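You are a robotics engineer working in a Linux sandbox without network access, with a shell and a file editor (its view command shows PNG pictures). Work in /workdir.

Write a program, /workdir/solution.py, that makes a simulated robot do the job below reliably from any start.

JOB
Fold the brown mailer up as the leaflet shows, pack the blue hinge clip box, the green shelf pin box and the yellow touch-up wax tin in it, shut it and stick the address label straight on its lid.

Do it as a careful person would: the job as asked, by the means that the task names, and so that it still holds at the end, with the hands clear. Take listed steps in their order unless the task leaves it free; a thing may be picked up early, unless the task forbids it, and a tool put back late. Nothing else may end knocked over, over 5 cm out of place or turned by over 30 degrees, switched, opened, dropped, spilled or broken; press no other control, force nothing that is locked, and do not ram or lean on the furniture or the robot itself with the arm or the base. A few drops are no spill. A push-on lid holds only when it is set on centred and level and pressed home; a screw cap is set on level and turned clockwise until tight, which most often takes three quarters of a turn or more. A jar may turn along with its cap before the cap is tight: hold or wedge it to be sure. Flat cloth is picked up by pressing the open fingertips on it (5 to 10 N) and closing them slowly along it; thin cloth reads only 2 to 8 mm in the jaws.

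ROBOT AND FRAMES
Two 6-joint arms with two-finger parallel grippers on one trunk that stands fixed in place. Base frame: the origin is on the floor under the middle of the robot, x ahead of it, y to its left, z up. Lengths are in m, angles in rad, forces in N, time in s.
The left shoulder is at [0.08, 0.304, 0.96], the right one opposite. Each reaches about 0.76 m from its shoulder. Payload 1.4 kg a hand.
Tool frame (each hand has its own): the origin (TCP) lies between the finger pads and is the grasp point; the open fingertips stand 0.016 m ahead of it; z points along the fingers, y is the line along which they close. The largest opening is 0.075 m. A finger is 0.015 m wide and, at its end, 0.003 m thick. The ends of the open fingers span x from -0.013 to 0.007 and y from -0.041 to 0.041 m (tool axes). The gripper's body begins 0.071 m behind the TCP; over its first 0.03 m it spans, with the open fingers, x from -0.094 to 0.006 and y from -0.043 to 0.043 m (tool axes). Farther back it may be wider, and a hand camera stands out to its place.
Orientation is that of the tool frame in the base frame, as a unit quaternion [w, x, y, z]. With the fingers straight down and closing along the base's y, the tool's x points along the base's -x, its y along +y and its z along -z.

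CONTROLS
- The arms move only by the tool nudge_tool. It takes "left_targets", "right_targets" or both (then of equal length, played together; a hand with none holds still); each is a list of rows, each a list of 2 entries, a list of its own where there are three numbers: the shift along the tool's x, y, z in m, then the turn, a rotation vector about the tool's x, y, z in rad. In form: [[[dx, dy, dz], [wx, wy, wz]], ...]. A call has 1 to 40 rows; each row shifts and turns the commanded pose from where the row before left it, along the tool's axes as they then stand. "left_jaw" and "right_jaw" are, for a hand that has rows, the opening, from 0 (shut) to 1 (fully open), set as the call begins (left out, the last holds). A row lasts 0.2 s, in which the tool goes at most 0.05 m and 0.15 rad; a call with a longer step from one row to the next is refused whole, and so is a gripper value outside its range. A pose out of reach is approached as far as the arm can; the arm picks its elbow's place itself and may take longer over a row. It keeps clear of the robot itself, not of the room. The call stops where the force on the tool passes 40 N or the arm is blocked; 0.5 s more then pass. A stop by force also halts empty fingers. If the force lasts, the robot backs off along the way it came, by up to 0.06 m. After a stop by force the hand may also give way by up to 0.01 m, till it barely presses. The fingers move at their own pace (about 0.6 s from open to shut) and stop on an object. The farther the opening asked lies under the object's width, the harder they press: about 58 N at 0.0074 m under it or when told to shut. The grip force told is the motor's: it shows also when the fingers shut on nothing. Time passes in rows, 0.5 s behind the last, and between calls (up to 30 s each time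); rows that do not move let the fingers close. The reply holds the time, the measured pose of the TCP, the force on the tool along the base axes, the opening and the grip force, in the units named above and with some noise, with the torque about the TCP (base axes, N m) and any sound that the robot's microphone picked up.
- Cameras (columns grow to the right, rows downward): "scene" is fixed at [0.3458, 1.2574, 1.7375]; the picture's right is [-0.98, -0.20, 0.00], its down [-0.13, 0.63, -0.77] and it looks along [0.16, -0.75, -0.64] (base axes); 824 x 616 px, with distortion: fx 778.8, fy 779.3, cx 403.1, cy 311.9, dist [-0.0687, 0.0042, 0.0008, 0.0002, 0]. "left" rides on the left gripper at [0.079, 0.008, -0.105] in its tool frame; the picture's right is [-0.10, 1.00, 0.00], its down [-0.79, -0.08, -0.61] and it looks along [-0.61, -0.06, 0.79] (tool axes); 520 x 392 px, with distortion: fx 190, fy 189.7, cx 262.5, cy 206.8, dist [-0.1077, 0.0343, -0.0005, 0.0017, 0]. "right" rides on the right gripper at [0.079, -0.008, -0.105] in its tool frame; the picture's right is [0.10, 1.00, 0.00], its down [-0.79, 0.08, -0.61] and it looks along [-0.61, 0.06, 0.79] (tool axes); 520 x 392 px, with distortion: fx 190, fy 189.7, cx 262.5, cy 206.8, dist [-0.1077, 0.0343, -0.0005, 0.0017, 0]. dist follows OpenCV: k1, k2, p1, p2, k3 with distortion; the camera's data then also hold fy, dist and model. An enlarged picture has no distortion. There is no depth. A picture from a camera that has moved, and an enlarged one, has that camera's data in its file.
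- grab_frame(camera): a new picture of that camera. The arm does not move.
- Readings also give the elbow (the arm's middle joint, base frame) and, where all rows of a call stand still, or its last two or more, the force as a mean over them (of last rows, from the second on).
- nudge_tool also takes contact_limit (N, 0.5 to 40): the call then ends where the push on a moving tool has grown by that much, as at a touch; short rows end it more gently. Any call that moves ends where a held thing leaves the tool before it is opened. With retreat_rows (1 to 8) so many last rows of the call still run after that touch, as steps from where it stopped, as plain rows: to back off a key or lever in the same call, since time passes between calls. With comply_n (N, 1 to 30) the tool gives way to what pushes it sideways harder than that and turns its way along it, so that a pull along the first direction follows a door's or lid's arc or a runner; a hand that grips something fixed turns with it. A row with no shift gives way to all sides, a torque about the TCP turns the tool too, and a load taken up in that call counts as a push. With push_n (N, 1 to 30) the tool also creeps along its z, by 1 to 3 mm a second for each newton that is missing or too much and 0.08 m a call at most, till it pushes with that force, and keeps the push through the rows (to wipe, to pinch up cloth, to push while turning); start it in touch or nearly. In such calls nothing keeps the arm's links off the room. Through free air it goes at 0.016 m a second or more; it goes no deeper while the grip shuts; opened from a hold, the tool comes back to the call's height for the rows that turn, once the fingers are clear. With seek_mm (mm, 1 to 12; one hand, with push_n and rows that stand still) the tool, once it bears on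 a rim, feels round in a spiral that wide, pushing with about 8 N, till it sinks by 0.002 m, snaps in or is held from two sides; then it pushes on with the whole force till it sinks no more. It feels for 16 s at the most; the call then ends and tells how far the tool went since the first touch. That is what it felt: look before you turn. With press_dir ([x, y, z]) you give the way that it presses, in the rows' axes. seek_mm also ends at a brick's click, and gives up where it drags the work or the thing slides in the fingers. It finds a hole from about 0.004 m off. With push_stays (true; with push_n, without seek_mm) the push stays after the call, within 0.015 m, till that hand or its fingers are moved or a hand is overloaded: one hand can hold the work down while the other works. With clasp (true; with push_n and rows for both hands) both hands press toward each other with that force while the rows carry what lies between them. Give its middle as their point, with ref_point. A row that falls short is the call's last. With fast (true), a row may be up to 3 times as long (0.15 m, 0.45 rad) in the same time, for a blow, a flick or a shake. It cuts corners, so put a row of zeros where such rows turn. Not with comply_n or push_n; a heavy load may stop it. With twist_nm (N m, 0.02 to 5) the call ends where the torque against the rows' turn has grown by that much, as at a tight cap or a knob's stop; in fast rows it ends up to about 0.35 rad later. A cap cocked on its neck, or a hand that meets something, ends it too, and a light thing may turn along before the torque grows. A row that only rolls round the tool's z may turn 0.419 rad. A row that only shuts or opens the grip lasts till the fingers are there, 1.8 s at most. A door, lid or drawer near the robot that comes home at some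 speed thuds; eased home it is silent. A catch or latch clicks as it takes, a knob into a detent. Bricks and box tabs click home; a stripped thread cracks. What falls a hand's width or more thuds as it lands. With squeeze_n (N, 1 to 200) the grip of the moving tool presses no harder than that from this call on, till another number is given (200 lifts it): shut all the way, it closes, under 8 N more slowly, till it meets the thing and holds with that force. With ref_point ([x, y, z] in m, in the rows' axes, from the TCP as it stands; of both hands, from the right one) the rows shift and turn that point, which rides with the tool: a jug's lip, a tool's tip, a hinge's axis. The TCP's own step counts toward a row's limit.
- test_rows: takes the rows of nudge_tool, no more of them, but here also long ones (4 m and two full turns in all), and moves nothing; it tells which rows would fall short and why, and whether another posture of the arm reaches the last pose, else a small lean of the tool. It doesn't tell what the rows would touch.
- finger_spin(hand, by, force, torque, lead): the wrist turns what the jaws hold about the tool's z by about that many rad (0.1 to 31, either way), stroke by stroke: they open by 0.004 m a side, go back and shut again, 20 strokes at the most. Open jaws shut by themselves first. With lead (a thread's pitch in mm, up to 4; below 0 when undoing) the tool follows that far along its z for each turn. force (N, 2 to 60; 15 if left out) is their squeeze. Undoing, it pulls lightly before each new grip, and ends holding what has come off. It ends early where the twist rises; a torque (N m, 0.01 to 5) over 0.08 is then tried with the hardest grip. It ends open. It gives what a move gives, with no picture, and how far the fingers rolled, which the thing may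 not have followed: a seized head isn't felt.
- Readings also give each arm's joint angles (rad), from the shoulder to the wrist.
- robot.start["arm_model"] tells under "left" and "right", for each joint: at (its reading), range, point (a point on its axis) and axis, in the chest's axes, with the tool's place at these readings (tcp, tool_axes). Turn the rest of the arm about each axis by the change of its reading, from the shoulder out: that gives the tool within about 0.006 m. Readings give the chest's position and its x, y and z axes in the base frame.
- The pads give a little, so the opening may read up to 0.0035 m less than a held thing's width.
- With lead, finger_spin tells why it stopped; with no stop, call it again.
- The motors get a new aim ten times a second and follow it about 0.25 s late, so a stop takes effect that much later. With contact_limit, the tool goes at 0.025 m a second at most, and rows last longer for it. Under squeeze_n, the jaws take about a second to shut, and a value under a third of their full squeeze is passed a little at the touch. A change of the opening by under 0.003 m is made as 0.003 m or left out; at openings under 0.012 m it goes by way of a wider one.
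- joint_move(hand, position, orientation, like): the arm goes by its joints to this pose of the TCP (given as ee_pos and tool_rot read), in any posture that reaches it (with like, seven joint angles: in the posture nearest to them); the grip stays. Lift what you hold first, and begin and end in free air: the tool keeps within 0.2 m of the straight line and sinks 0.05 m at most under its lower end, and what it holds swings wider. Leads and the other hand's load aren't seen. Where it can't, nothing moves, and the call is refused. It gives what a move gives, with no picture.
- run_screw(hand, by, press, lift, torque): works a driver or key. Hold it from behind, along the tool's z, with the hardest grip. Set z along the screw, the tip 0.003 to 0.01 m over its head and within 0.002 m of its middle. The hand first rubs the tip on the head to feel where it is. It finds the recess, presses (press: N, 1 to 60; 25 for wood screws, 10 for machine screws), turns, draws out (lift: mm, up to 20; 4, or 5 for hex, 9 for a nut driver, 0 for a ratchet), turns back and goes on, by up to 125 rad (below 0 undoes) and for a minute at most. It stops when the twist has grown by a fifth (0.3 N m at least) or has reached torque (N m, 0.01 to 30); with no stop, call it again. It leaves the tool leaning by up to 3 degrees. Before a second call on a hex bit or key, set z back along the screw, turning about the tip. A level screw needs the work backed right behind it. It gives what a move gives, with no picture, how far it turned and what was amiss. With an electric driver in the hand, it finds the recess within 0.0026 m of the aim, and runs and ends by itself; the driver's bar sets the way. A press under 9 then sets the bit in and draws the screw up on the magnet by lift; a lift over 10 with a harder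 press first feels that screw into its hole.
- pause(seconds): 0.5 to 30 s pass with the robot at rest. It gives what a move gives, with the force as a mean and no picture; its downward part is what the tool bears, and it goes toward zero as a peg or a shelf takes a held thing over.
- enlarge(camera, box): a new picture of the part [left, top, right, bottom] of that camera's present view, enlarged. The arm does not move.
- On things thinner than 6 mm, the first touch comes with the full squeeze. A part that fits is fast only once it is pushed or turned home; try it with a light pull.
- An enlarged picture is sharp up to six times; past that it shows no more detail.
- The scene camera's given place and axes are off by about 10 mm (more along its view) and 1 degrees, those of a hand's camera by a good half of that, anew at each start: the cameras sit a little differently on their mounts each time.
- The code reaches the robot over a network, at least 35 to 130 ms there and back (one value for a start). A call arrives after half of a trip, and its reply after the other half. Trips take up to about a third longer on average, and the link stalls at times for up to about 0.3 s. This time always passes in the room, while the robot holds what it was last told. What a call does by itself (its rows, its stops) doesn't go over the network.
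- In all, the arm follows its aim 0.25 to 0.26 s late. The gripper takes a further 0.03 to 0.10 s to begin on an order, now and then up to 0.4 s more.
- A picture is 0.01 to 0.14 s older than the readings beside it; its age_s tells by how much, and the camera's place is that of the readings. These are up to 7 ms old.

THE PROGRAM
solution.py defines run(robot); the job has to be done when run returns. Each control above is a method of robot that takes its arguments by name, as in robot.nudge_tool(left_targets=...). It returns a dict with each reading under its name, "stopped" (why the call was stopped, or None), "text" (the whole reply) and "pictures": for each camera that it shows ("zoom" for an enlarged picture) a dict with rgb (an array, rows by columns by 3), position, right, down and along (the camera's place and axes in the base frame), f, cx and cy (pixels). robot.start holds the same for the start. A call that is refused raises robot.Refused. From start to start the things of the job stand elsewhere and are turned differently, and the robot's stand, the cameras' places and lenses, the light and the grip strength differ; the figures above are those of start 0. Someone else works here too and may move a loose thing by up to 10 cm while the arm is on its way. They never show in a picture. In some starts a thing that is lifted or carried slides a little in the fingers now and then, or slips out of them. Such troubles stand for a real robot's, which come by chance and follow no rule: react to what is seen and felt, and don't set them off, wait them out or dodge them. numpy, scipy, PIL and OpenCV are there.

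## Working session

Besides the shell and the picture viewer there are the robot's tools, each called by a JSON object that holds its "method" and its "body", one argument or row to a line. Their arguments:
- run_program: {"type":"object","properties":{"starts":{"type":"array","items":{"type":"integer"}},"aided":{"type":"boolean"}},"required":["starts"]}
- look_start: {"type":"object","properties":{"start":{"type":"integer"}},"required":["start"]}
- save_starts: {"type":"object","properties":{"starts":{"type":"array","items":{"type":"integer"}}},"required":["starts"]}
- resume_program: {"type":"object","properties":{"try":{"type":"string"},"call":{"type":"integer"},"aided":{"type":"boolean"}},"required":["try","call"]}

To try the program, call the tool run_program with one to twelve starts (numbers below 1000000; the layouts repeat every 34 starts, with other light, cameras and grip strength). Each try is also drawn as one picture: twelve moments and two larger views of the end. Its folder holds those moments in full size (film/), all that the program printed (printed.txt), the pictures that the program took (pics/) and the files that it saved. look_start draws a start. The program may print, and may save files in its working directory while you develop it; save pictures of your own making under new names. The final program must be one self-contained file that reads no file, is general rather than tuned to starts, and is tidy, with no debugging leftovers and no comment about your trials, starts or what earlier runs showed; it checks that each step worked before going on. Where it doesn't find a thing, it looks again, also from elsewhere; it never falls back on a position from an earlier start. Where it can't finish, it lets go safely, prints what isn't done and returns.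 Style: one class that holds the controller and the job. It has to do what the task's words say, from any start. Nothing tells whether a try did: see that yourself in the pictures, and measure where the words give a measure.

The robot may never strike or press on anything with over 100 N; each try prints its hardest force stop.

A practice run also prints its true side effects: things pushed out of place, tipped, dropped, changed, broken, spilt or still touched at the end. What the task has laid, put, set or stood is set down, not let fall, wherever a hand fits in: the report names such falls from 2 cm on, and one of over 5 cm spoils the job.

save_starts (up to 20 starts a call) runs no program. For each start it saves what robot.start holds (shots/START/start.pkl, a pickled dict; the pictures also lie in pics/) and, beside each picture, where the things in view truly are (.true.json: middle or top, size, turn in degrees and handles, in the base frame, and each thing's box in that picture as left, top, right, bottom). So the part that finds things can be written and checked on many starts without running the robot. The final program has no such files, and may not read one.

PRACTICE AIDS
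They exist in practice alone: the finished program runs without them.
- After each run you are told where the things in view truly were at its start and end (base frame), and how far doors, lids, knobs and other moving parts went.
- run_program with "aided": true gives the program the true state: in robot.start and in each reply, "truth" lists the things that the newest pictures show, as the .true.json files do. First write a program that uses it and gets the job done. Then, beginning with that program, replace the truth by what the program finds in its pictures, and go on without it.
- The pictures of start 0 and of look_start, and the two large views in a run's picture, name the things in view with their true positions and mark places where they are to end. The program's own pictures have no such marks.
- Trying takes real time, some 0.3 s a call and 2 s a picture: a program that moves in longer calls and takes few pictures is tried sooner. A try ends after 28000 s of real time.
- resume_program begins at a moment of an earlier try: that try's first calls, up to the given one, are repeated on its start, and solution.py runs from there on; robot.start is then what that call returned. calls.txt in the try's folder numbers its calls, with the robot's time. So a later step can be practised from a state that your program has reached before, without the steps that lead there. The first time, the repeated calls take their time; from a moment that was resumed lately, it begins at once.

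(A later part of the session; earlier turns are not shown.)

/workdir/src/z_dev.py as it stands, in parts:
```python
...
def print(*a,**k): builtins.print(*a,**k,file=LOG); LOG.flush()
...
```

{"method": "run_program", "body": {
  "starts": [102,103,104,105,106,107,108,109,110,111,112,113]
}}

```text
start 102: the program ran to its end; ended at 1148 s after 621 calls; force stops 0; side effects: none; picture: runs/097_start102/film.png
truly, at the start (base frame, m): brown mailer middle [0.454, 0.119, 0.741], turned -80.0 degrees; blue hinge clip box middle [0.438, 0.566, 0.749], turned -50.0 degrees; brown mailer inside top [0.458, 0.12, 0.743], turned -80.0 degrees; green shelf pin box middle [0.557, 0.534, 0.748], turned -115.0 degrees; yellow touch-up wax tin middle [0.669, 0.442, 0.748], turned 1.0 degrees; address label middle [0.419, -0.206, 0.815], turned -62.0 degrees; brown mailer right front ear middle [0.393, -0.013, 0.741], turned to -0.0 degrees (shut 90.0, open 0.0); brown mailer front wall middle [0.371, 0.104, 0.741], turned to 0.0 degrees (shut 90.0, open 0.0); brown mailer right outer wall middle [0.477, -0.006, 0.741], turned to -0.0 degrees (shut 90.0, open 0.0); brown mailer right wall top middle [0.483, -0.039, 0.741], turned to 0.0 degrees (shut 90.0, open 0.0); brown mailer right inner wall middle [0.489, -0.071, 0.741], turned to 0.0 degrees (shut 90.0, open 0.0); brown mailer left front ear middle [0.35, 0.222, 0.741], turned to -0.0 degrees (shut 90.0, open 0.0); label feeder middle [0.457, -0.186, 0.777], turned -62.0 degrees; brown mailer right back ear middle [0.558, 0.017, 0.741], turned to 0.0 degrees (shut 90.0, open 0.0); brown mailer left outer wall middle [0.431, 0.245, 0.741], turned to -0.0 degrees (shut 90.0, open 0.0);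 brown mailer back wall middle [0.538, 0.135, 0.741], turned to -0.0 degrees (shut 90.0, open 0.0)
truly, at the end (base frame, m): address label middle [0.462, 0.057, 0.8], turned -69.0 degrees; label feeder middle [0.457, -0.186, 0.777], turned -62.0 degrees; brown mailer right wall top middle [0.485, -0.016, 0.801], turned to 79.9 degrees (shut 90.0, open 0.0); brown mailer left wall top middle [0.414, 0.161, 0.801], turned to 79.6 degrees (shut 90.0, open 0.0); brown mailer right outer wall middle [0.487, -0.019, 0.771], turned to 89.6 degrees (shut 90.0, open 0.0); brown mailer right inner wall middle [0.484, -0.012, 0.773], turned to 99.3 degrees (shut 90.0, open 0.0); brown mailer left outer wall middle [0.413, 0.164, 0.771], turned to 89.6 degrees (shut 90.0, open 0.0); brown mailer left inner wall middle [0.416, 0.157, 0.773], turned to 99.6 degrees (shut 90.0, open 0.0); brown mailer lid middle [0.45, 0.073, 0.798], turned to 91.3 degrees (shut 90.0, open 0.0); brown mailer front wall middle [0.398, 0.052, 0.771], turned to 89.3 degrees (shut 90.0, open 0.0); brown mailer back wall middle [0.501, 0.093, 0.771], turned to 91.1 degrees (shut 90.0, open 0.0)
truly, parts that move: brown mailer right front ear turns from 90 (shut) to 0 (open) degrees: -0 at the start, -28.9 to 172 on the way, 89.5 at the end; brown mailer front wall turns from 90 (shut) to 0 (open) degrees: 0 at the start, 0 to 147.1 on the way, 89.3 at the end; brown mailer right outer wall turns from 90 (shut) to 0 (open) degrees: -0 at the start, -0 to 90.7 on the way, 89.6 at the end; brown mailer right wall top turns from 90 (shut) to 0 (open) degrees: 0 at the start, -2.3 to 91.7 on the way, 79.9 at the end; brown mailer right inner wall turns from 90 (shut) to 0 (open) degrees: 0 at the start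, -6.8 to 110.9 on the way, 99.3 at the end; brown mailer left front ear turns from 90 (shut) to 0 (open) degrees: -0 at the start, -29.6 to 164.6 on the way, 89.5 at the end; brown mailer right back ear turns from 90 (shut) to 0 (open) degrees: 0 at the start, -13.6 to 172 on the way, 89.5 at the end; brown mailer left outer wall turns from 90 (shut) to 0 (open) degrees: -0 at the start, -0 to 90.6 on the way, 89.6 at the end
The mailer is folded, packed, shut and labelled.

start 103: the program ran to its end; ended at 1079 s after 610 calls; force stops 0; side effects: none; picture: runs/097_start103/film.png
truly, at the start (base frame, m): brown mailer middle [0.353, 0.119, 0.741], turned -93.0 degrees; blue hinge clip box middle [0.417, 0.512, 0.749], turned -102.0 degrees; brown mailer inside top [0.357, 0.118, 0.743], turned -93.0 degrees; green shelf pin box middle [0.34, 0.408, 0.748], turned 164.0 degrees; yellow touch-up wax tin middle [0.479, 0.364, 0.748], turned 93.0 degrees; address label middle [0.341, -0.273, 0.815], turned -97.0 degrees; brown mailer right front ear middle [0.263, 0.004, 0.741], turned to -0.0 degrees (shut 90.0, open 0.0); brown mailer right outer wall middle [0.346, -0.009, 0.741], turned to -0.0 degrees (shut 90.0, open 0.0); brown mailer front wall middle [0.269, 0.124, 0.741], turned to 0.0 degrees (shut 90.0, open 0.0); brown mailer right wall top middle [0.344, -0.042, 0.741], turned to 0.0 degrees (shut 90.0, open 0.0); brown mailer right inner wall middle [0.342, -0.074, 0.741], turned to 0.0 degrees (shut 90.0, open 0.0); brown mailer right back ear middle [0.43, -0.005, 0.741], turned to 0.0 degrees (shut 90.0, open 0.0); brown mailer back wall middle [0.438, 0.114, 0.741], turned to -0.0 degrees (shut 90.0, open 0.0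); brown mailer left front ear middle [0.277, 0.243, 0.741], turned to -0.0 degrees (shut 90.0, open 0.0); brown mailer left inner wall middle [0.365, 0.311, 0.741], turned to 0.0 degrees (shut 90.0, open 0.0); brown mailer left wall top middle [0.363, 0.279, 0.741], turned to 0.0 degrees (shut 90.0, open 0.0)
truly, at the end (base frame, m): address label middle [0.454, -0.034, 0.8], turned -85.0 degrees; label feeder middle [0.384, -0.278, 0.777], turned -97.0 degrees; brown mailer right wall top middle [0.465, -0.108, 0.801], turned to 87.3 degrees (shut 90.0, open 0.0); brown mailer left wall top middle [0.45, 0.082, 0.801], turned to 81.4 degrees (shut 90.0, open 0.0); brown mailer right outer wall middle [0.465, -0.111, 0.771], turned to 89.5 degrees (shut 90.0, open 0.0); brown mailer left outer wall middle [0.449, 0.086, 0.771], turned to 89.6 degrees (shut 90.0, open 0.0); brown mailer right lid wing middle [0.465, -0.098, 0.777], turned to 92.9 degrees (shut 90.0, open 0.0); brown mailer right inner wall middle [0.464, -0.104, 0.772], turned to 92.0 degrees (shut 90.0, open 0.0); brown mailer left inner wall middle [0.45, 0.078, 0.773], turned to 97.8 degrees (shut 90.0, open 0.0); brown mailer lid middle [0.457, -0.013, 0.798], turned to 91.2 degrees (shut 90.0, open 0.0); brown mailer front wall middle [0.401, -0.017, 0.771], turned to 89.2 degrees (shut 90.0, open 0.0); leaflet middle [0.79, 0.381, 0.873], turned -80.0 degrees
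truly, parts that move: brown mailer right front ear turns from 90 (shut) to 0 (open) degrees: -0 at the start, -31.1 to 162.3 on the way, 89.5 at the end; brown mailer right outer wall turns from 90 (shut) to 0 (open) degrees: -0 at the start, -0 to 92.2 on the way, 89.5 at the end; brown mailer front wall turns from 90 (shut) to 0 (open) degrees: 0 at the start, 0 to 147.6 on the way, 89.2 at the end; brown mailer right wall top turns from 90 (shut) to 0 (open) degrees: 0 at the start, 0 to 88.7 on the way, 87.3 at the end; brown mailer right inner wall turns from 90 (shut) to 0 (open) degrees: 0 at the start, -0.1 to 112.9 on the way, 92 at the end; brown mailer right back ear turns from 90 (shut) to 0 (open) degrees: 0 at the start, -13.3 to 156.8 on the way, 89.5 at the end; brown mailer back wall turns from 90 (shut) to 0 (open) degrees: -0 at the start, -0 to 146.4 on the way, 91.2 at the end; brown mailer left front ear turns from 90 (shut) to 0 (open) degrees: -0 at the start, -31.7 to 172 on the way, 89.5 at the end
The mailer is folded, packed, shut and labelled.

start 104: the program ran to its end; ended at 1229 s after 714 calls; force stops 0; side effects: none; picture: runs/097_start104/film.png
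truly, at the start (base frame, m): brown mailer middle [0.44, 0.025, 0.741], turned -105.0 degrees; blue hinge clip box middle [0.376, 0.5, 0.749], turned -57.0 degrees; brown mailer inside top [0.444, 0.024, 0.743], turned -105.0 degrees; green shelf pin box middle [0.312, 0.257, 0.748], turned 71.0 degrees; yellow touch-up wax tin middle [0.381, 0.376, 0.748], turned -171.0 degrees; address label middle [0.475, -0.23, 0.815], turned -59.0 degrees; brown mailer left front ear middle [0.391, 0.162, 0.741], turned to -0.0 degrees (shut 90.0, open 0.0); brown mailer left inner wall middle [0.491, 0.211, 0.741], turned to 0.0 degrees (shut 90.0, open 0.0); brown mailer left wall top middle [0.482, 0.18, 0.741], turned to 0.0 degrees (shut 90.0, open 0.0); brown mailer left outer wall middle [0.474, 0.148, 0.741], turned to -0.0 degrees (shut 90.0, open 0.0); brown mailer front wall middle [0.358, 0.047, 0.741], turned to 0.0 degrees (shut 90.0, open 0.0); brown mailer right inner wall middle [0.39, -0.162, 0.741], turned to 0.0 degrees (shut 90.0, open 0.0); label feeder middle [0.512, -0.208, 0.777], turned -59.0 degrees; brown mailer right wall top middle [0.398, -0.131, 0.741], turned to 0.0 degrees (shut 90.0, open 0.0); brown mailer left back ear middle [0.552, 0.118, 0.741], turned to 0.0 degrees (shut 90.0, open 0.0); brown mailer right outer wall middle [0.407, -0.099, 0.741], turned to -0.0 degrees (shut 90.0, open 0.0)
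truly, at the end (base frame, m): address label middle [0.448, 0.033, 0.8], turned -66.0 degrees; label feeder middle [0.512, -0.208, 0.777], turned -59.0 degrees; brown mailer right wall top middle [0.478, -0.035, 0.801], turned to 80.5 degrees (shut 90.0, open 0.0); brown mailer left wall top middle [0.401, 0.139, 0.801], turned to 80.9 degrees (shut 90.0, open 0.0); brown mailer right outer wall middle [0.479, -0.038, 0.771], turned to 89.6 degrees (shut 90.0, open 0.0); brown mailer right inner wall middle [0.476, -0.032, 0.773], turned to 98.7 degrees (shut 90.0, open 0.0); brown mailer left outer wall middle [0.399, 0.142, 0.771], turned to 89.6 degrees (shut 90.0, open 0.0); brown mailer left inner wall middle [0.402, 0.135, 0.773], turned to 98.3 degrees (shut 90.0, open 0.0); brown mailer lid middle [0.439, 0.052, 0.798], turned to 91.2 degrees (shut 90.0, open 0.0); brown mailer front wall middle [0.388, 0.029, 0.771], turned to 89.1 degrees (shut 90.0, open 0.0); brown mailer tuck flap middle [0.391, 0.03, 0.77], turned to 88.4 degrees (shut 90.0, open 0.0); brown mailer back wall middle [0.489, 0.074, 0.771], turned to 91.3 degrees (shut 90.0, open 0.0); leaflet middle [0.693, 0.411, 0.873], turned -80.0 degrees
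truly, parts that move: brown mailer left front ear turns from 90 (shut) to 0 (open) degrees: -0 at the start, -32 to 172 on the way, 89.5 at the end; brown mailer left inner wall turns from 90 (shut) to 0 (open) degrees: 0 at the start, -0.1 to 111.1 on the way, 98.3 at the end; brown mailer left wall top turns from 90 (shut) to 0 (open) degrees: 0 at the start, 0 to 92.5 on the way, 80.9 at the end; brown mailer left outer wall turns from 90 (shut) to 0 (open) degrees: -0 at the start, -0 to 90.4 on the way, 89.6 at the end; brown mailer front wall turns from 90 (shut) to 0 (open) degrees: 0 at the start, 0 to 147.7 on the way, 89.1 at the end; brown mailer right inner wall turns from 90 (shut) to 0 (open) degrees: 0 at the start, -5.4 to 124.1 on the way, 98.7 at the end; brown mailer right wall top turns from 90 (shut) to 0 (open) degrees: 0 at the start, -0.7 to 82.3 on the way, 80.5 at the end; brown mailer left back ear turns from 90 (shut) to 0 (open) degrees: 0 at the start, -27.9 to 162.1 on the way, 89.5 at the end
The mailer is folded, packed, shut and labelled.

start 105: the program ran to its end; ended at 1160 s after 650 calls; force stops 0; side effects: none; picture: runs/097_start105/film.png
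truly, at the start (base frame, m): brown mailer middle [0.424, 0.002, 0.741], turned -120.0 degrees; blue hinge clip box middle [0.464, 0.3, 0.749], turned -30.0 degrees; brown mailer inside top [0.428, 0.0, 0.743], turned -120.0 degrees; green shelf pin box middle [0.318, 0.218, 0.748], turned -6.0 degrees; yellow touch-up wax tin middle [0.624, 0.415, 0.748], turned -108.0 degrees; address label middle [0.353, -0.305, 0.815], turned -70.0 degrees; label feeder middle [0.393, -0.29, 0.777], turned -70.0 degrees; brown mailer right inner wall middle [0.328, -0.165, 0.741], turned to 0.0 degrees (shut 90.0, open 0.0); brown mailer right wall top middle [0.344, -0.137, 0.741], turned to 0.0 degrees (shut 90.0, open 0.0); brown mailer right back ear middle [0.437, -0.143, 0.741], turned to 0.0 degrees (shut 90.0, open 0.0); brown mailer right outer wall middle [0.36, -0.109, 0.741], turned to -0.0 degrees (shut 90.0, open 0.0); brown mailer right lid wing middle [0.517, -0.176, 0.741], turned to 0.0 degrees (shut 90.0, open 0.0); brown mailer right front ear middle [0.292, -0.059, 0.741], turned to -0.0 degrees (shut 90.0, open 0.0)
truly, at the end (base frame, m): address label middle [0.447, -0.028, 0.8], turned -77.0 degrees; brown mailer right wall top middle [0.461, -0.105, 0.801], turned to 78.4 degrees (shut 90.0, open 0.0); label feeder middle [0.393, -0.29, 0.777], turned -70.0 degrees; brown mailer left wall top middle [0.416, 0.08, 0.801], turned to 79.4 degrees (shut 90.0, open 0.0); brown mailer right outer wall middle [0.462, -0.108, 0.771], turned to 89.6 degrees (shut 90.0, open 0.0); brown mailer right inner wall middle [0.46, -0.101, 0.773], turned to 100.8 degrees (shut 90.0, open 0.0); brown mailer left outer wall middle [0.415, 0.083, 0.771], turned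 to 89.6 degrees (shut 90.0, open 0.0); brown mailer left inner wall middle [0.417, 0.077, 0.773], turned to 99.8 degrees (shut 90.0, open 0.0); brown mailer left lid wing middle [0.419, 0.071, 0.777], turned to 92.8 degrees (shut 90.0, open 0.0); brown mailer lid middle [0.439, -0.012, 0.798], turned to 91.3 degrees (shut 90.0, open 0.0); brown mailer front wall middle [0.384, -0.025, 0.771], turned to 89.2 degrees (shut 90.0, open 0.0); brown mailer tuck flap middle [0.387, -0.025, 0.77], turned to 88.3 degrees (shut 90.0, open 0.0); brown mailer back wall middle [0.492, 0.001, 0.771], turned to 91.2 degrees (shut 90.0, open 0.0)
truly, parts that move: brown mailer right inner wall turns from 90 (shut) to 0 (open) degrees: 0 at the start, -0.1 to 119.5 on the way, 100.8 at the end; brown mailer right wall top turns from 90 (shut) to 0 (open) degrees: 0 at the start, -1.1 to 80 on the way, 78.4 at the end; brown mailer right back ear turns from 90 (shut) to 0 (open) degrees: 0 at the start, -14.3 to 151.4 on the way, 89.5 at the end; brown mailer right outer wall turns from 90 (shut) to 0 (open) degrees: -0 at the start, -0 to 92.6 on the way, 89.6 at the end; brown mailer right lid wing turns from 90 (shut) to 0 (open) degrees: 0 at the start, -1.2 to 163 on the way, 94.7 at the end; brown mailer right front ear turns from 90 (shut) to 0 (open) degrees: -0 at the start, -28.4 to 160.1 on the way, 89.5 at the end; brown mailer left front ear turns from 90 (shut) to 0 (open) degrees: -0 at the start, -28.9 to 169.3 on the way, 89.5 at the end; brown mailer left inner wall turns from 90 (shut) to 0 (open) degrees: 0 at the start, -0.1 to 130.7 on the way, 99.8 at the end
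The mailer is folded, packed, shut and labelled.

start 106: the program ran to its end; ended at 1152 s after 624 calls; force stops 2, the hardest at 40 N; side effects: none; picture: runs/097_start106/film.png
truly, at the start (base frame, m): brown mailer middle [0.456, 0.028, 0.741], turned -124.0 degrees; blue hinge clip box middle [0.387, 0.346, 0.749], turned -17.0 degrees; brown mailer inside top [0.459, 0.026, 0.743], turned -124.0 degrees; green shelf pin box middle [0.557, 0.414, 0.748], turned 2.0 degrees; yellow touch-up wax tin middle [0.681, 0.241, 0.748], turned 37.0 degrees; address label middle [0.463, -0.364, 0.815], turned -104.0 degrees; brown mailer right wall top middle [0.366, -0.106, 0.741], turned to 0.0 degrees (shut 90.0, open 0.0); brown mailer right front ear middle [0.32, -0.025, 0.741], turned to -0.0 degrees (shut 90.0, open 0.0); brown mailer right inner wall middle [0.348, -0.133, 0.741], turned to 0.0 degrees (shut 90.0, open 0.0); brown mailer right outer wall middle [0.385, -0.078, 0.741], turned to -0.0 degrees (shut 90.0, open 0.0); brown mailer right back ear middle [0.459, -0.118, 0.741], turned to 0.0 degrees (shut 90.0, open 0.0); brown mailer left front ear middle [0.452, 0.174, 0.741], turned to -0.0 degrees (shut 90.0, open 0.0); brown mailer front wall middle [0.385, 0.075, 0.741], turned to 0.0 degrees (shut 90.0, open 0.0); brown mailer back wall middle [0.526, -0.019, 0.741], turned to -0.0 degrees (shut 90.0, open 0.0); brown mailer right lid wing middle [0.536, -0.156, 0.741], turned to 0.0 degrees (shut 90.0, open 0.0); brown mailer left wall top middle [0.545, 0.162, 0.741], turned to 0.0 degrees (shut 90.0, open 0.0)
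truly, at the end (base frame, m): address label middle [0.451, -0.038, 0.8], turned -92.0 degrees; brown mailer right wall top middle [0.442, -0.118, 0.801], turned to 86.9 degrees (shut 90.0, open 0.0); brown mailer left wall top middle [0.446, 0.073, 0.801], turned to 81.0 degrees (shut 90.0, open 0.0); brown mailer right outer wall middle [0.442, -0.121, 0.771], turned to 89.5 degrees (shut 90.0, open 0.0); brown mailer left outer wall middle [0.446, 0.076, 0.771], turned to 89.6 degrees (shut 90.0, open 0.0); brown mailer right lid wing middle [0.443, -0.109, 0.777], turned to 91.9 degrees (shut 90.0, open 0.0); brown mailer right inner wall middle [0.442, -0.114, 0.772], turned to 92.4 degrees (shut 90.0, open 0.0); brown mailer left inner wall middle [0.446, 0.069, 0.773], turned to 98.2 degrees (shut 90.0, open 0.0); label feeder middle [0.505, -0.375, 0.777], turned -104.0 degrees; brown mailer lid middle [0.445, -0.022, 0.798], turned to 91.3 degrees (shut 90.0, open 0.0); brown mailer front wall middle [0.388, -0.021, 0.771], turned to 89.3 degrees (shut 90.0, open 0.0); brown mailer back wall middle [0.499, -0.024, 0.771], turned to 91.1 degrees (shut 90.0, open 0.0); leaflet middle [0.866, 0.278, 0.873], turned -89.0 degrees
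truly, parts that move: brown mailer right wall top turns from 90 (shut) to 0 (open) degrees: 0 at the start, 0 to 88.4 on the way, 86.9 at the end; brown mailer right front ear turns from 90 (shut) to 0 (open) degrees: -0 at the start, -27.9 to 159.3 on the way, 89.5 at the end; brown mailer right inner wall turns from 90 (shut) to 0 (open) degrees: 0 at the start, 0 to 110.4 on the way, 92.4 at the end; brown mailer right outer wall turns from 90 (shut) to 0 (open) degrees: -0 at the start, -0 to 90.9 on the way, 89.5 at the end; brown mailer right back ear turns from 90 (shut) to 0 (open) degrees: 0 at the start, -13.4 to 172 on the way, 89.5 at the end; brown mailer left front ear turns from 90 (shut) to 0 (open) degrees: -0 at the start, -27.9 to 159.1 on the way, 89.5 at the end; brown mailer front wall turns from 90 (shut) to 0 (open) degrees: 0 at the start, 0 to 146.8 on the way, 89.3 at the end; brown mailer back wall turns from 90 (shut) to 0 (open) degrees: -0 at the start, -0 to 146.2 on the way, 91.1 at the end
The mailer is folded, packed, shut and labelled.

start 107: the program ran to its end; ended at 1065 s after 609 calls; force stops 0; side effects: none; picture: runs/097_start107/film.png
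truly, at the start (base frame, m): brown mailer middle [0.487, -0.029, 0.741], turned -89.0 degrees; blue hinge clip box middle [0.533, 0.279, 0.749], turned 75.0 degrees; brown mailer inside top [0.491, -0.029, 0.743], turned -89.0 degrees; green shelf pin box middle [0.56, 0.418, 0.748], turned 2.0 degrees; yellow touch-up wax tin middle [0.678, 0.25, 0.748], turned -14.0 degrees; address label middle [0.65, -0.299, 0.815], turned -87.0 degrees; brown mailer front wall middle [0.403, -0.03, 0.741], turned to -0.0 degrees (shut 90.0, open 0.0); brown mailer right front ear middle [0.405, -0.15, 0.741], turned to -0.0 degrees (shut 90.0, open 0.0); brown mailer right outer wall middle [0.489, -0.157, 0.741], turned to -0.0 degrees (shut 90.0, open 0.0); brown mailer left front ear middle [0.402, 0.089, 0.741], turned to -0.0 degrees (shut 90.0, open 0.0); brown mailer right wall top middle [0.49, -0.19, 0.741], turned to 0.0 degrees (shut 90.0, open 0.0); brown mailer right inner wall middle [0.49, -0.222, 0.741], turned to 0.0 degrees (shut 90.0, open 0.0); brown mailer left outer wall middle [0.485, 0.099, 0.741], turned to -0.0 degrees (shut 90.0, open 0.0); brown mailer back wall middle [0.572, -0.028, 0.741], turned to -0.0 degrees (shut 90.0, open 0.0); brown mailer right back ear middle [0.573, -0.147, 0.741], turned to 0.0 degrees (shut 90.0, open 0.0); brown mailer left wall top middle [0.485, 0.132, 0.741], turned to 0.0 degrees (shut 90.0, open 0.0)
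truly, at the end (base frame, m): address label middle [0.45, -0.033, 0.8], turned -91.0 degrees; brown mailer right wall top middle [0.45, -0.109, 0.801], turned to 79.1 degrees (shut 90.0, open 0.0); brown mailer left wall top middle [0.45, 0.082, 0.801], turned to 80.9 degrees (shut 90.0, open 0.0); brown mailer right outer wall middle [0.45, -0.112, 0.771], turned to 89.6 degrees (shut 90.0, open 0.0); brown mailer right inner wall middle [0.45, -0.105, 0.773], turned to 100.1 degrees (shut 90.0, open 0.0); brown mailer right lid wing middle [0.451, -0.098, 0.777], turned to 95.2 degrees (shut 90.0, open 0.0); brown mailer left outer wall middle [0.45, 0.085, 0.771], turned to 89.6 degrees (shut 90.0, open 0.0); brown mailer left inner wall middle [0.45, 0.078, 0.773], turned to 98.3 degrees (shut 90.0, open 0.0); brown mailer left lid wing middle [0.451, 0.072, 0.777], turned to 93.1 degrees (shut 90.0, open 0.0); brown mailer lid middle [0.45, -0.013, 0.798], turned to 91.2 degrees (shut 90.0, open 0.0); brown mailer front wall middle [0.394, -0.013, 0.771], turned to 89.2 degrees (shut 90.0, open 0.0); brown mailer tuck flap middle [0.397, -0.013, 0.77], turned to 88.4 degrees (shut 90.0, open 0.0); label feeder middle [0.693, -0.297, 0.777], turned -87.0 degrees
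truly, parts that move: brown mailer front wall turns from 90 (shut) to 0 (open) degrees: -0 at the start, -0.2 to 148.9 on the way, 89.2 at the end; brown mailer right front ear turns from 90 (shut) to 0 (open) degrees: -0 at the start, -37 to 165.1 on the way, 89.5 at the end; brown mailer right outer wall turns from 90 (shut) to 0 (open) degrees: -0 at the start, -0 to 91.6 on the way, 89.6 at the end; brown mailer left front ear turns from 90 (shut) to 0 (open) degrees: -0 at the start, -37.5 to 172 on the way, 89.5 at the end; brown mailer right wall top turns from 90 (shut) to 0 (open) degrees: 0 at the start, 0 to 81.7 on the way, 79.1 at the end; brown mailer right inner wall turns from 90 (shut) to 0 (open) degrees: 0 at the start, -0.1 to 124.1 on the way, 100.1 at the end; brown mailer left outer wall turns from 90 (shut) to 0 (open) degrees: -0 at the start, -0 to 90.4 on the way, 89.6 at the end; brown mailer back wall turns from 90 (shut) to 0 (open) degrees: -0 at the start, -0 to 147 on the way, 91.2 at the end
The mailer is folded, packed, shut and labelled.

start 108: the program ran to its end; ended at 1037 s after 605 calls; force stops 0; side effects: none; picture: runs/097_start108/film.png
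truly, at the start (base frame, m): brown mailer middle [0.449, 0.09, 0.741], turned -118.0 degrees; blue hinge clip box middle [0.447, 0.474, 0.749], turned -12.0 degrees; brown mailer inside top [0.452, 0.088, 0.743], turned -118.0 degrees; green shelf pin box middle [0.649, 0.36, 0.748], turned -144.0 degrees; yellow touch-up wax tin middle [0.46, 0.376, 0.748], turned 112.0 degrees; address label middle [0.366, -0.25, 0.815], turned -123.0 degrees; brown mailer right front ear middle [0.319, 0.024, 0.741], turned to -0.0 degrees (shut 90.0, open 0.0); brown mailer right inner wall middle [0.358, -0.08, 0.741], turned to 0.0 degrees (shut 90.0, open 0.0); brown mailer right wall top middle [0.373, -0.052, 0.741], turned to 0.0 degrees (shut 90.0, open 0.0); brown mailer right outer wall middle [0.388, -0.023, 0.741], turned to -0.0 degrees (shut 90.0, open 0.0); brown mailer front wall middle [0.374, 0.13, 0.741], turned to 0.0 degrees (shut 90.0, open 0.0); brown mailer right back ear middle [0.466, -0.055, 0.741], turned to 0.0 degrees (shut 90.0, open 0.0); brown mailer back wall middle [0.524, 0.05, 0.741], turned to -0.0 degrees (shut 90.0, open 0.0); label feeder middle [0.402, -0.274, 0.777], turned -123.0 degrees; brown mailer right lid wing middle [0.547, -0.085, 0.741], turned to 0.0 degrees (shut 90.0, open 0.0); brown mailer left front ear middle [0.431, 0.235, 0.741], turned to -0.0 degrees (shut 90.0, open 0.0)
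truly, at the end (base frame, m): address label middle [0.433, -0.027, 0.8], turned -90.0 degrees; label feeder middle [0.402, -0.274, 0.777], turned -123.0 degrees; brown mailer right wall top middle [0.44, -0.101, 0.801], turned to 78.0 degrees (shut 90.0, open 0.0); brown mailer left wall top middle [0.433, 0.089, 0.801], turned to 82.4 degrees (shut 90.0, open 0.0); brown mailer right outer wall middle [0.44, -0.105, 0.771], turned to 89.7 degrees (shut 90.0, open 0.0); brown mailer right inner wall middle [0.44, -0.098, 0.773], turned to 101.1 degrees (shut 90.0, open 0.0); brown mailer right lid wing middle [0.441, -0.092, 0.777], turned to 93.4 degrees (shut 90.0, open 0.0); brown mailer left outer wall middle [0.433, 0.092, 0.771], turned to 89.6 degrees (shut 90.0, open 0.0); brown mailer left inner wall middle [0.433, 0.085, 0.772], turned to 96.8 degrees (shut 90.0, open 0.0); brown mailer left lid wing middle [0.434, 0.079, 0.777], turned to 95.2 degrees (shut 90.0, open 0.0); brown mailer lid middle [0.437, -0.006, 0.798], turned to 91.3 degrees (shut 90.0, open 0.0); brown mailer front wall middle [0.381, -0.009, 0.771], turned to 89.3 degrees (shut 90.0, open 0.0); leaflet middle [0.828, 0.333, 0.873], turned -86.0 degrees
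truly, parts that move: brown mailer right front ear turns from 90 (shut) to 0 (open) degrees: -0 at the start, -27.9 to 161.4 on the way, 89.5 at the end; brown mailer right inner wall turns from 90 (shut) to 0 (open) degrees: 0 at the start, 0 to 111 on the way, 101.1 at the end; brown mailer right wall top turns from 90 (shut) to 0 (open) degrees: 0 at the start, -0.4 to 80.3 on the way, 78 at the end; brown mailer right outer wall turns from 90 (shut) to 0 (open) degrees: -0 at the start, -0 to 91 on the way, 89.7 at the end; brown mailer front wall turns from 90 (shut) to 0 (open) degrees: 0 at the start, 0 to 146.9 on the way, 89.3 at the end; brown mailer right back ear turns from 90 (shut) to 0 (open) degrees: 0 at the start, -13.3 to 172 on the way, 89.5 at the end; brown mailer back wall turns from 90 (shut) to 0 (open) degrees: -0 at the start, -0 to 146.5 on the way, 91.2 at the end; brown mailer right lid wing turns from 90 (shut) to 0 (open) degrees: 0 at the start, 0 to 157.6 on the way, 93.4 at the end
The mailer is folded, packed, shut and labelled.

start 109: the program ran to its end; ended at 1162 s after 645 calls; force stops 0; side effects: none; picture: runs/097_start109/film.png
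truly, at the start (base frame, m): brown mailer middle [0.38, 0.152, 0.741], turned -106.0 degrees; blue hinge clip box middle [0.466, 0.436, 0.749], turned 83.0 degrees; brown mailer inside top [0.384, 0.151, 0.743], turned -106.0 degrees; green shelf pin box middle [0.556, 0.32, 0.748], turned -125.0 degrees; yellow touch-up wax tin middle [0.434, 0.551, 0.748], turned 126.0 degrees; address label middle [0.401, -0.24, 0.815], turned -56.0 degrees; brown mailer right front ear middle [0.266, 0.061, 0.741], turned to -0.0 degrees (shut 90.0, open 0.0); brown mailer right wall top middle [0.335, -0.002, 0.741], turned to 0.0 degrees (shut 90.0, open 0.0); brown mailer right outer wall middle [0.344, 0.029, 0.741], turned to -0.0 degrees (shut 90.0, open 0.0); brown mailer right inner wall middle [0.325, -0.033, 0.741], turned to 0.0 degrees (shut 90.0, open 0.0); brown mailer right back ear middle [0.427, 0.014, 0.741], turned to 0.0 degrees (shut 90.0, open 0.0); brown mailer front wall middle [0.299, 0.176, 0.741], turned to 0.0 degrees (shut 90.0, open 0.0); brown mailer back wall middle [0.462, 0.128, 0.741], turned to -0.0 degrees (shut 90.0, open 0.0); brown mailer right lid wing middle [0.511, 0.0, 0.741], turned to 0.0 degrees (shut 90.0, open 0.0); label feeder middle [0.437, -0.216, 0.777], turned -56.0 degrees; brown mailer left front ear middle [0.334, 0.29, 0.741], turned to -0.0 degrees (shut 90.0, open 0.0)
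truly, at the end (base frame, m): address label middle [0.465, 0.034, 0.8], turned -62.0 degrees; label feeder middle [0.437, -0.216, 0.777], turned -56.0 degrees; brown mailer right wall top middle [0.502, -0.036, 0.801], turned to 78.6 degrees (shut 90.0, open 0.0); brown mailer left wall top middle [0.41, 0.13, 0.801], turned to 81.6 degrees (shut 90.0, open 0.0); brown mailer right outer wall middle [0.504, -0.039, 0.771], turned to 89.6 degrees (shut 90.0, open 0.0); brown mailer left outer wall middle [0.408, 0.133, 0.771], turned to 89.6 degrees (shut 90.0, open 0.0); brown mailer right inner wall middle [0.5, -0.033, 0.773], turned to 100.6 degrees (shut 90.0, open 0.0); brown mailer right lid wing middle [0.498, -0.027, 0.777], turned to 94.3 degrees (shut 90.0, open 0.0); brown mailer left inner wall middle [0.412, 0.127, 0.773], turned to 97.6 degrees (shut 90.0, open 0.0); brown mailer lid middle [0.456, 0.047, 0.798], turned to 91.2 degrees (shut 90.0, open 0.0); brown mailer front wall middle [0.407, 0.02, 0.771], turned to 89.2 degrees (shut 90.0, open 0.0); leaflet middle [0.787, 0.381, 0.873], turned -94.0 degrees
truly, parts that move: brown mailer right front ear turns from 90 (shut) to 0 (open) degrees: -0 at the start, -35 to 152.5 on the way, 89.5 at the end; brown mailer right wall top turns from 90 (shut) to 0 (open) degrees: 0 at the start, -3.3 to 81 on the way, 78.6 at the end; brown mailer right outer wall turns from 90 (shut) to 0 (open) degrees: -0 at the start, -0 to 91.9 on the way, 89.6 at the end; brown mailer right inner wall turns from 90 (shut) to 0 (open) degrees: 0 at the start, -0.6 to 126.2 on the way, 100.6 at the end; brown mailer right back ear turns from 90 (shut) to 0 (open) degrees: 0 at the start, -15 to 172 on the way, 89.5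 at the end; brown mailer front wall turns from 90 (shut) to 0 (open) degrees: 0 at the start, 0 to 148.4 on the way, 89.2 at the end; brown mailer back wall turns from 90 (shut) to 0 (open) degrees: -0 at the start, -0 to 147.5 on the way, 91.2 at the end; brown mailer right lid wing turns from 90 (shut) to 0 (open) degrees: 0 at the start, 0 to 158.2 on the way, 94.3 at the end
The mailer is folded, packed, shut and labelled.

start 110: the program ran to its end; ended at 1264 s after 703 calls; force stops 0; side effects: none; picture: runs/097_start110/film.png
truly, at the start (base frame, m): brown mailer middle [0.434, 0.033, 0.741], turned -84.0 degrees; blue hinge clip box middle [0.5, 0.41, 0.749], turned -137.0 degrees; brown mailer inside top [0.438, 0.034, 0.743], turned -84.0 degrees; green shelf pin box middle [0.577, 0.298, 0.748], turned -100.0 degrees; yellow touch-up wax tin middle [0.675, 0.327, 0.748], turned -100.0 degrees; address label middle [0.487, -0.321, 0.815], turned -54.0 degrees; brown mailer right front ear middle [0.362, -0.093, 0.741], turned to -0.0 degrees (shut 90.0, open 0.0); brown mailer front wall middle [0.35, 0.025, 0.741], turned to -0.0 degrees (shut 90.0, open 0.0); brown mailer right outer wall middle [0.446, -0.094, 0.741], turned to -0.0 degrees (shut 90.0, open 0.0); brown mailer right wall top middle [0.449, -0.127, 0.741], turned to 0.0 degrees (shut 90.0, open 0.0); brown mailer left front ear middle [0.339, 0.144, 0.741], turned to -0.0 degrees (shut 90.0, open 0.0); brown mailer right inner wall middle [0.452, -0.159, 0.741], turned to 0.0 degrees (shut 90.0, open 0.0); brown mailer left outer wall middle [0.422, 0.161, 0.741], turned to -0.0 degrees (shut 90.0, open 0.0); brown mailer right back ear middle [0.529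, -0.077, 0.741], turned to 0.0 degrees (shut 90.0, open 0.0); brown mailer back wall middle [0.519, 0.042, 0.741], turned to -0.0 degrees (shut 90.0, open 0.0); brown mailer left wall top middle [0.418, 0.194, 0.741], turned to 0.0 degrees (shut 90.0, open 0.0)
truly, at the end (base frame, m): address label middle [0.433, -0.033, 0.8], turned -70.0 degrees; label feeder middle [0.522, -0.296, 0.777], turned -54.0 degrees; brown mailer right wall top middle [0.457, -0.108, 0.801], turned to 79.2 degrees (shut 90.0, open 0.0); brown mailer left wall top middle [0.394, 0.071, 0.801], turned to 80.9 degrees (shut 90.0, open 0.0); brown mailer right outer wall middle [0.458, -0.112, 0.771], turned to 89.6 degrees (shut 90.0, open 0.0); brown mailer right inner wall middle [0.456, -0.105, 0.773], turned to 99.9 degrees (shut 90.0, open 0.0); brown mailer left outer wall middle [0.393, 0.074, 0.771], turned to 89.6 degrees (shut 90.0, open 0.0); brown mailer left lid wing middle [0.397, 0.064, 0.777], turned to 90.0 degrees (shut 90.0, open 0.0); brown mailer left inner wall middle [0.395, 0.068, 0.773], turned to 98.3 degrees (shut 90.0, open 0.0); brown mailer lid middle [0.426, -0.018, 0.798], turned to 91.3 degrees (shut 90.0, open 0.0); brown mailer front wall middle [0.373, -0.037, 0.771], turned to 89.2 degrees (shut 90.0, open 0.0)
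truly, parts that move: brown mailer right front ear turns from 90 (shut) to 0 (open) degrees: -0 at the start, -32.6 to 159 on the way, 89.5 at the end; brown mailer front wall turns from 90 (shut) to 0 (open) degrees: -0 at the start, -0 to 147.9 on the way, 89.2 at the end; brown mailer right outer wall turns from 90 (shut) to 0 (open) degrees: -0 at the start, -0 to 90.8 on the way, 89.6 at the end; brown mailer right wall top turns from 90 (shut) to 0 (open) degrees: 0 at the start, 0 to 86.9 on the way, 79.2 at the end; brown mailer left front ear turns from 90 (shut) to 0 (open) degrees: -0 at the start, -33.2 to 172 on the way, 89.5 at the end; brown mailer right inner wall turns from 90 (shut) to 0 (open) degrees: 0 at the start, 0 to 111.2 on the way, 99.9 at the end; brown mailer left outer wall turns from 90 (shut) to 0 (open) degrees: -0 at the start, -0 to 90.6 on the way, 89.6 at the end; brown mailer right back ear turns from 90 (shut) to 0 (open) degrees: 0 at the start, -13.6 to 172 on the way, 89.5 at the end
The mailer is folded, packed, shut and labelled.

start 111: the program ran to its end; ended at 1186 s after 668 calls; force stops 0; side effects: none; picture: runs/097_start111/film.png
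truly, at the start (base frame, m): brown mailer middle [0.447, 0.055, 0.741], turned 44.0 degrees; blue hinge clip box middle [0.353, 0.416, 0.749], turned -25.0 degrees; brown mailer inside top [0.445, 0.057, 0.743], turned 44.0 degrees; green shelf pin box middle [0.508, 0.307, 0.748], turned -73.0 degrees; yellow touch-up wax tin middle [0.391, 0.588, 0.748], turned -90.0 degrees; address label middle [0.508, -0.137, 0.815], turned -121.0 degrees; brown mailer tuck flap middle [0.274, 0.232, 0.741], turned to -0.0 degrees (shut 90.0, open 0.0); brown mailer right lid wing middle [0.407, 0.251, 0.741], turned to 0.0 degrees (shut 90.0, open 0.0); brown mailer lid middle [0.33, 0.175, 0.741], turned to -0.0 degrees (shut 90.0, open 0.0); brown mailer back wall middle [0.388, 0.115, 0.741], turned to -0.0 degrees (shut 90.0, open 0.0); brown mailer right back ear middle [0.474, 0.198, 0.741], turned to 0.0 degrees (shut 90.0, open 0.0); brown mailer left lid wing middle [0.252, 0.1, 0.741], turned to 0.0 degrees (shut 90.0, open 0.0); brown mailer left inner wall middle [0.309, -0.08, 0.741], turned to 0.0 degrees (shut 90.0, open 0.0); label feeder middle [0.545, -0.159, 0.777], turned -121.0 degrees; brown mailer left front ear middle [0.42, -0.089, 0.741], turned to -0.0 degrees (shut 90.0, open 0.0); brown mailer left wall top middle [0.332, -0.058, 0.741], turned to 0.0 degrees (shut 90.0, open 0.0)
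truly, at the end (base frame, m): address label middle [0.434, 0.066, 0.8], turned -87.0 degrees; brown mailer right wall top middle [0.436, -0.007, 0.801], turned to 87.6 degrees (shut 90.0, open 0.0); brown mailer left wall top middle [0.425, 0.183, 0.801], turned to 82.2 degrees (shut 90.0, open 0.0); label feeder middle [0.545, -0.159, 0.777], turned -121.0 degrees; brown mailer right outer wall middle [0.436, -0.01, 0.771], turned to 89.5 degrees (shut 90.0, open 0.0); brown mailer left outer wall middle [0.425, 0.187, 0.771], turned to 89.6 degrees (shut 90.0, open 0.0); brown mailer right lid wing middle [0.436, 0.002, 0.777], turned to 92.0 degrees (shut 90.0, open 0.0); brown mailer right inner wall middle [0.436, -0.003, 0.772], turned to 91.7 degrees (shut 90.0, open 0.0); brown mailer left inner wall middle [0.425, 0.18, 0.772], turned to 97.0 degrees (shut 90.0, open 0.0); brown mailer lid middle [0.431, 0.088, 0.798], turned to 91.2 degrees (shut 90.0, open 0.0); brown mailer front wall middle [0.375, 0.085, 0.771], turned to 89.2 degrees (shut 90.0, open 0.0)
truly, parts that move: brown mailer tuck flap turns from 90 (shut) to 0 (open) degrees: -0 at the start, -0.4 to 133.4 on the way, 88.4 at the end; brown mailer right lid wing turns from 90 (shut) to 0 (open) degrees: 0 at the start, -0.6 to 159.1 on the way, 92 at the end; brown mailer lid turns from 90 (shut) to 0 (open) degrees: -0 at the start, -10 to 91.5 on the way, 91.2 at the end; brown mailer back wall turns from 90 (shut) to 0 (open) degrees: -0 at the start, -0 to 146.8 on the way, 91.2 at the end; brown mailer right back ear turns from 90 (shut) to 0 (open) degrees: 0 at the start, -13.4 to 155.4 on the way, 89.5 at the end; brown mailer left lid wing turns from 90 (shut) to 0 (open) degrees: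 0 at the start, -55.2 to 164 on the way, 95.2 at the end; brown mailer left inner wall turns from 90 (shut) to 0 (open) degrees: 0 at the start, -0.1 to 110.1 on the way, 97 at the end; brown mailer left front ear turns from 90 (shut) to 0 (open) degrees: -0 at the start, -27.1 to 149.8 on the way, 89.5 at the end
The mailer is folded, packed, shut and labelled.

start 112: the program ran to its end; ended at 1226 s after 668 calls; force stops 0; side effects: none; picture: runs/097_start112/film.png
truly, at the start (base frame, m): brown mailer middle [0.47, 0.067, 0.741], turned 32.0 degrees; blue hinge clip box middle [0.416, 0.519, 0.749], turned 111.0 degrees; brown mailer inside top [0.468, 0.07, 0.743], turned 32.0 degrees; green shelf pin box middle [0.579, 0.287, 0.748], turned 16.0 degrees; yellow touch-up wax tin middle [0.539, 0.435, 0.748], turned -160.0 degrees; address label middle [0.398, -0.235, 0.815], turned -90.0 degrees; brown mailer left inner wall middle [0.307, -0.036, 0.741], turned to 0.0 degrees (shut 90.0, open 0.0); brown mailer tuck flap middle [0.337, 0.277, 0.741], turned to -0.0 degrees (shut 90.0, open 0.0); brown mailer left wall top middle [0.334, -0.019, 0.741], turned to 0.0 degrees (shut 90.0, open 0.0); brown mailer lid middle [0.38, 0.209, 0.741], turned to -0.0 degrees (shut 90.0, open 0.0); brown mailer left outer wall middle [0.362, -0.002, 0.741], turned to -0.0 degrees (shut 90.0, open 0.0); brown mailer left lid wing middle [0.288, 0.152, 0.741], turned to 0.0 degrees (shut 90.0, open 0.0); brown mailer left back ear middle [0.324, 0.074, 0.741], turned to 0.0 degrees (shut 90.0, open 0.0); brown mailer left front ear middle [0.414, -0.068, 0.741], turned to -0.0 degrees (shut 90.0, open 0.0); brown mailer back wall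 middle [0.424, 0.139, 0.741], turned to -0.0 degrees (shut 90.0, open 0.0); brown mailer right lid wing middle [0.471, 0.268, 0.741], turned to 0.0 degrees (shut 90.0, open 0.0)
truly, at the end (base frame, m): address label middle [0.435, -0.02, 0.8], turned -89.0 degrees; label feeder middle [0.441, -0.235, 0.777], turned -90.0 degrees; brown mailer left wall top middle [0.433, 0.102, 0.801], turned to 82.0 degrees (shut 90.0, open 0.0); brown mailer right wall top middle [0.441, -0.088, 0.801], turned to 80.6 degrees (shut 90.0, open 0.0); brown mailer left outer wall middle [0.433, 0.106, 0.771], turned to 89.6 degrees (shut 90.0, open 0.0); brown mailer right outer wall middle [0.441, -0.091, 0.771], turned to 89.6 degrees (shut 90.0, open 0.0); brown mailer left inner wall middle [0.433, 0.098, 0.772], turned to 97.2 degrees (shut 90.0, open 0.0); brown mailer left lid wing middle [0.434, 0.093, 0.777], turned to 93.9 degrees (shut 90.0, open 0.0); brown mailer right inner wall middle [0.441, -0.084, 0.773], turned to 98.6 degrees (shut 90.0, open 0.0); brown mailer lid middle [0.437, 0.007, 0.798], turned to 91.2 degrees (shut 90.0, open 0.0); brown mailer front wall middle [0.381, 0.005, 0.771], turned to 89.2 degrees (shut 90.0, open 0.0); leaflet middle [0.729, 0.46, 0.873], turned -90.0 degrees
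truly, parts that move: brown mailer left inner wall turns from 90 (shut) to 0 (open) degrees: 0 at the start, -0.1 to 107.9 on the way, 97.2 at the end; brown mailer tuck flap turns from 90 (shut) to 0 (open) degrees: -0 at the start, -0 to 126.5 on the way, 88.3 at the end; brown mailer left wall top turns from 90 (shut) to 0 (open) degrees: 0 at the start, -0.9 to 92.7 on the way, 82 at the end; brown mailer lid turns from 90 (shut) to 0 (open) degrees: -0 at the start, -9 to 91.5 on the way, 91.2 at the end; brown mailer left outer wall turns from 90 (shut) to 0 (open) degrees: -0 at the start, -0 to 90.4 on the way, 89.6 at the end; brown mailer left lid wing turns from 90 (shut) to 0 (open) degrees: 0 at the start, -56.9 to 161.1 on the way, 93.9 at the end; brown mailer left back ear turns from 90 (shut) to 0 (open) degrees: 0 at the start, -28.8 to 155.3 on the way, 89.5 at the end; brown mailer left front ear turns from 90 (shut) to 0 (open) degrees: -0 at the start, -38.7 to 164.7 on the way, 89.5 at the end
The mailer is folded, packed, shut and labelled.

start 113: the program ran to its end; ended at 1120 s after 646 calls; force stops 0; side effects: none; picture: runs/097_start113/film.png
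truly, at the start (base frame, m): brown mailer middle [0.442, 0.117, 0.741], turned -107.0 degrees; blue hinge clip box middle [0.616, 0.362, 0.749], turned 111.0 degrees; brown mailer inside top [0.445, 0.115, 0.743], turned -107.0 degrees; green shelf pin box middle [0.464, 0.453, 0.748], turned -31.0 degrees; yellow touch-up wax tin middle [0.606, 0.498, 0.748], turned 168.0 degrees; address label middle [0.475, -0.221, 0.815], turned -92.0 degrees; brown mailer right front ear middle [0.327, 0.026, 0.741], turned to -0.0 degrees (shut 90.0, open 0.0); brown mailer left front ear middle [0.396, 0.255, 0.741], turned to -0.0 degrees (shut 90.0, open 0.0); brown mailer right wall top middle [0.395, -0.037, 0.741], turned to 0.0 degrees (shut 90.0, open 0.0); brown mailer right inner wall middle [0.386, -0.068, 0.741], turned to 0.0 degrees (shut 90.0, open 0.0); brown mailer right outer wall middle [0.405, -0.006, 0.741], turned to -0.0 degrees (shut 90.0, open 0.0); brown mailer left wall top middle [0.488, 0.271, 0.741], turned to 0.0 degrees (shut 90.0, open 0.0); brown mailer left inner wall middle [0.497, 0.301, 0.741], turned to 0.0 degrees (shut 90.0, open 0.0); brown mailer left outer wall middle [0.479, 0.239, 0.741], turned to -0.0 degrees (shut 90.0, open 0.0); brown mailer front wall middle [0.36, 0.141, 0.741], turned to -0.0 degrees (shut 90.0, open 0.0); brown mailer right back ear middle [0.487, -0.022, 0.741], turned to 0.0 degrees (shut 90.0, open 0.0)
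truly, at the end (base frame, m): address label middle [0.445, 0.001, 0.8], turned -88.0 degrees; brown mailer left wall top middle [0.44, 0.118, 0.801], turned to 79.7 degrees (shut 90.0, open 0.0); label feeder middle [0.518, -0.223, 0.777], turned -92.0 degrees; brown mailer right wall top middle [0.448, -0.072, 0.801], turned to 80.5 degrees (shut 90.0, open 0.0); brown mailer left outer wall middle [0.44, 0.122, 0.771], turned to 89.6 degrees (shut 90.0, open 0.0); brown mailer left inner wall middle [0.441, 0.115, 0.773], turned to 99.5 degrees (shut 90.0, open 0.0); brown mailer right outer wall middle [0.449, -0.075, 0.771], turned to 89.6 degrees (shut 90.0, open 0.0); brown mailer right inner wall middle [0.448, -0.068, 0.773], turned to 98.7 degrees (shut 90.0, open 0.0); brown mailer lid middle [0.445, 0.023, 0.798], turned to 91.2 degrees (shut 90.0, open 0.0); brown mailer front wall middle [0.389, 0.021, 0.771], turned to 89.2 degrees (shut 90.0, open 0.0)
truly, parts that move: brown mailer right front ear turns from 90 (shut) to 0 (open) degrees: -0 at the start, -32.2 to 168.9 on the way, 89.5 at the end; brown mailer left front ear turns from 90 (shut) to 0 (open) degrees: -0 at the start, -32.7 to 164.1 on the way, 89.5 at the end; brown mailer right wall top turns from 90 (shut) to 0 (open) degrees: 0 at the start, 0 to 89.3 on the way, 80.5 at the end; brown mailer right inner wall turns from 90 (shut) to 0 (open) degrees: 0 at the start, -0.1 to 108.8 on the way, 98.7 at the end; brown mailer right outer wall turns from 90 (shut) to 0 (open) degrees: -0 at the start, -0 to 90.7 on the way, 89.6 at the end; brown mailer left wall top turns from 90 (shut) to 0 (open) degrees: 0 at the start, 0 to 80.8 on the way, 79.7 at the end; brown mailer left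 inner wall turns from 90 (shut) to 0 (open) degrees: 0 at the start, -0.1 to 111 on the way, 99.5 at the end; brown mailer left outer wall turns from 90 (shut) to 0 (open) degrees: -0 at the start, -0 to 90.4 on the way, 89.6 at the end
The mailer is folded, packed, shut and labelled.
```

```bash
cd /workdir && ls runs/097_start102 runs/097_start102/film; ls runs/097_start102/pics | tail -5; head -3 runs/097_start102/calls.txt | cut -c1-250; cat mont.py; python3 - <<'EOF'
import numpy as np
D={102:((.462,.057,-69),(.487,-.019),(.413,.164)),103:((.454,-.034,-85),(.465,-.111),(.449,.086)),104:((.448,.033,-66),(.479,-.038),(.399,.142)),
105:((.447,-.028,-77),(.462,-.108),(.415,.083)),106:((.451,-.038,-92),(.442,-.121),(.446,.076)),107:((.45,-.033,-91),(.45,-.112),(.45,.085)),
108:((.433,-.027,-90),(.44,-.105),(.433,.092)),109:((.465,.034,-62),(.504,-.039),(.408,.133)),110:((.433,-.033,-70),(.458,-.112),(.393,.074)),
111:((.434,.066,-87),(.436,-.01),(.425,.187)),112:((.435,-.02,-89),(.441,-.091),(.433,.106)),113:((.445,.001,-88),(.449,-.075),(.44,.122))}
for k,(l,r,f) in D.items():
    r,f=np.array(r),np.array(f); x=(r-f)/np.linalg.norm(r-f); y=np.array([-x[1],x[0]]); d=np.array(l[:2])-(r+f)/2
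    print(k,f'label X {d@x*1e3:.0f} Y {d@y*1e3:.0f} mm, skew {l[2]-np.degrees(np.arctan2(x[1],x[0])):.1f} deg')
EOF
```

```text
runs/097_start102:
calls.txt
film
film.png
pics
printed.txt
solution.py

runs/097_start102/film:
00_0s.png
01_46s.png
02_82s.png
03_127s.png
04_195s.png
05_270s.png
06_375s.png
07_522s.png
08_723s.png
09_845s.png
10_990s.png
11_1148s.png
675_right.png
676_left.json
676_left.png
677_right.json
677_right.png
1 4.7 s joint_move
2 5.5 s joint_move
3 8.4 s nudge_tool
import sys,cv2,numpy as np
def mont(files,out,cols=3,w=520,labels=True):
    ims=[]
    for f in files:
        im=cv2.imread(f) if isinstance(f,str) else f
        h=int(im.shape[0]*w/im.shape[1]); im=cv2.resize(im,(w,h),interpolation=cv2.INTER_AREA if w<im.shape[1] else cv2.INTER_CUBIC)
        if labels and isinstance(f,str):
            p=f.split('/'); t=(p[-3] if len(p)>2 else '')+'/'+p[-1][:-4]
            cv2.putText(im,t,(3,14),0,0.45,(0,0,0),3); cv2.putText(im,t,(3,14),0,0.45,(0,255,255),1)
        ims.append(im)
    H=max(i.shape[0] for i in ims); rows=(len(ims)+cols-1)//cols
    o=np.zeros((rows*H,cols*w,3),np.uint8)
    for k,i in enumerate(ims): o[k//cols*H:k//cols*H+i.shape[0],k%cols*w:(k%cols+1)*w]=i
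    cv2.imwrite(out,o)
if __name__=='__main__':
    mont(sys.argv[4:],sys.argv[1],int(sys.argv[2]),int(sys.argv[3]))
102 label X 19 Y 5 mm, skew -1.0 deg
103 label X 21 Y -5 mm, skew 0.4 deg
104 label X 21 Y 1 mm, skew 0.0 deg
105 label X 17 Y 5 mm, skew -0.8 deg
106 label X 15 Y 7 mm, skew -0.8 deg
107 label X 20 Y 0 mm, skew -1.0 deg
108 label X 20 Y -4 mm, skew -2.0 deg
109 label X 16 Y 2 mm, skew -1.2 deg
110 label X 16 Y 2 mm, skew 0.7 deg
111 label X 23 Y 2 mm, skew -0.2 deg
112 label X 27 Y -3 mm, skew -1.3 deg
113 label X 22 Y -1 mm, skew -0.6 deg
```

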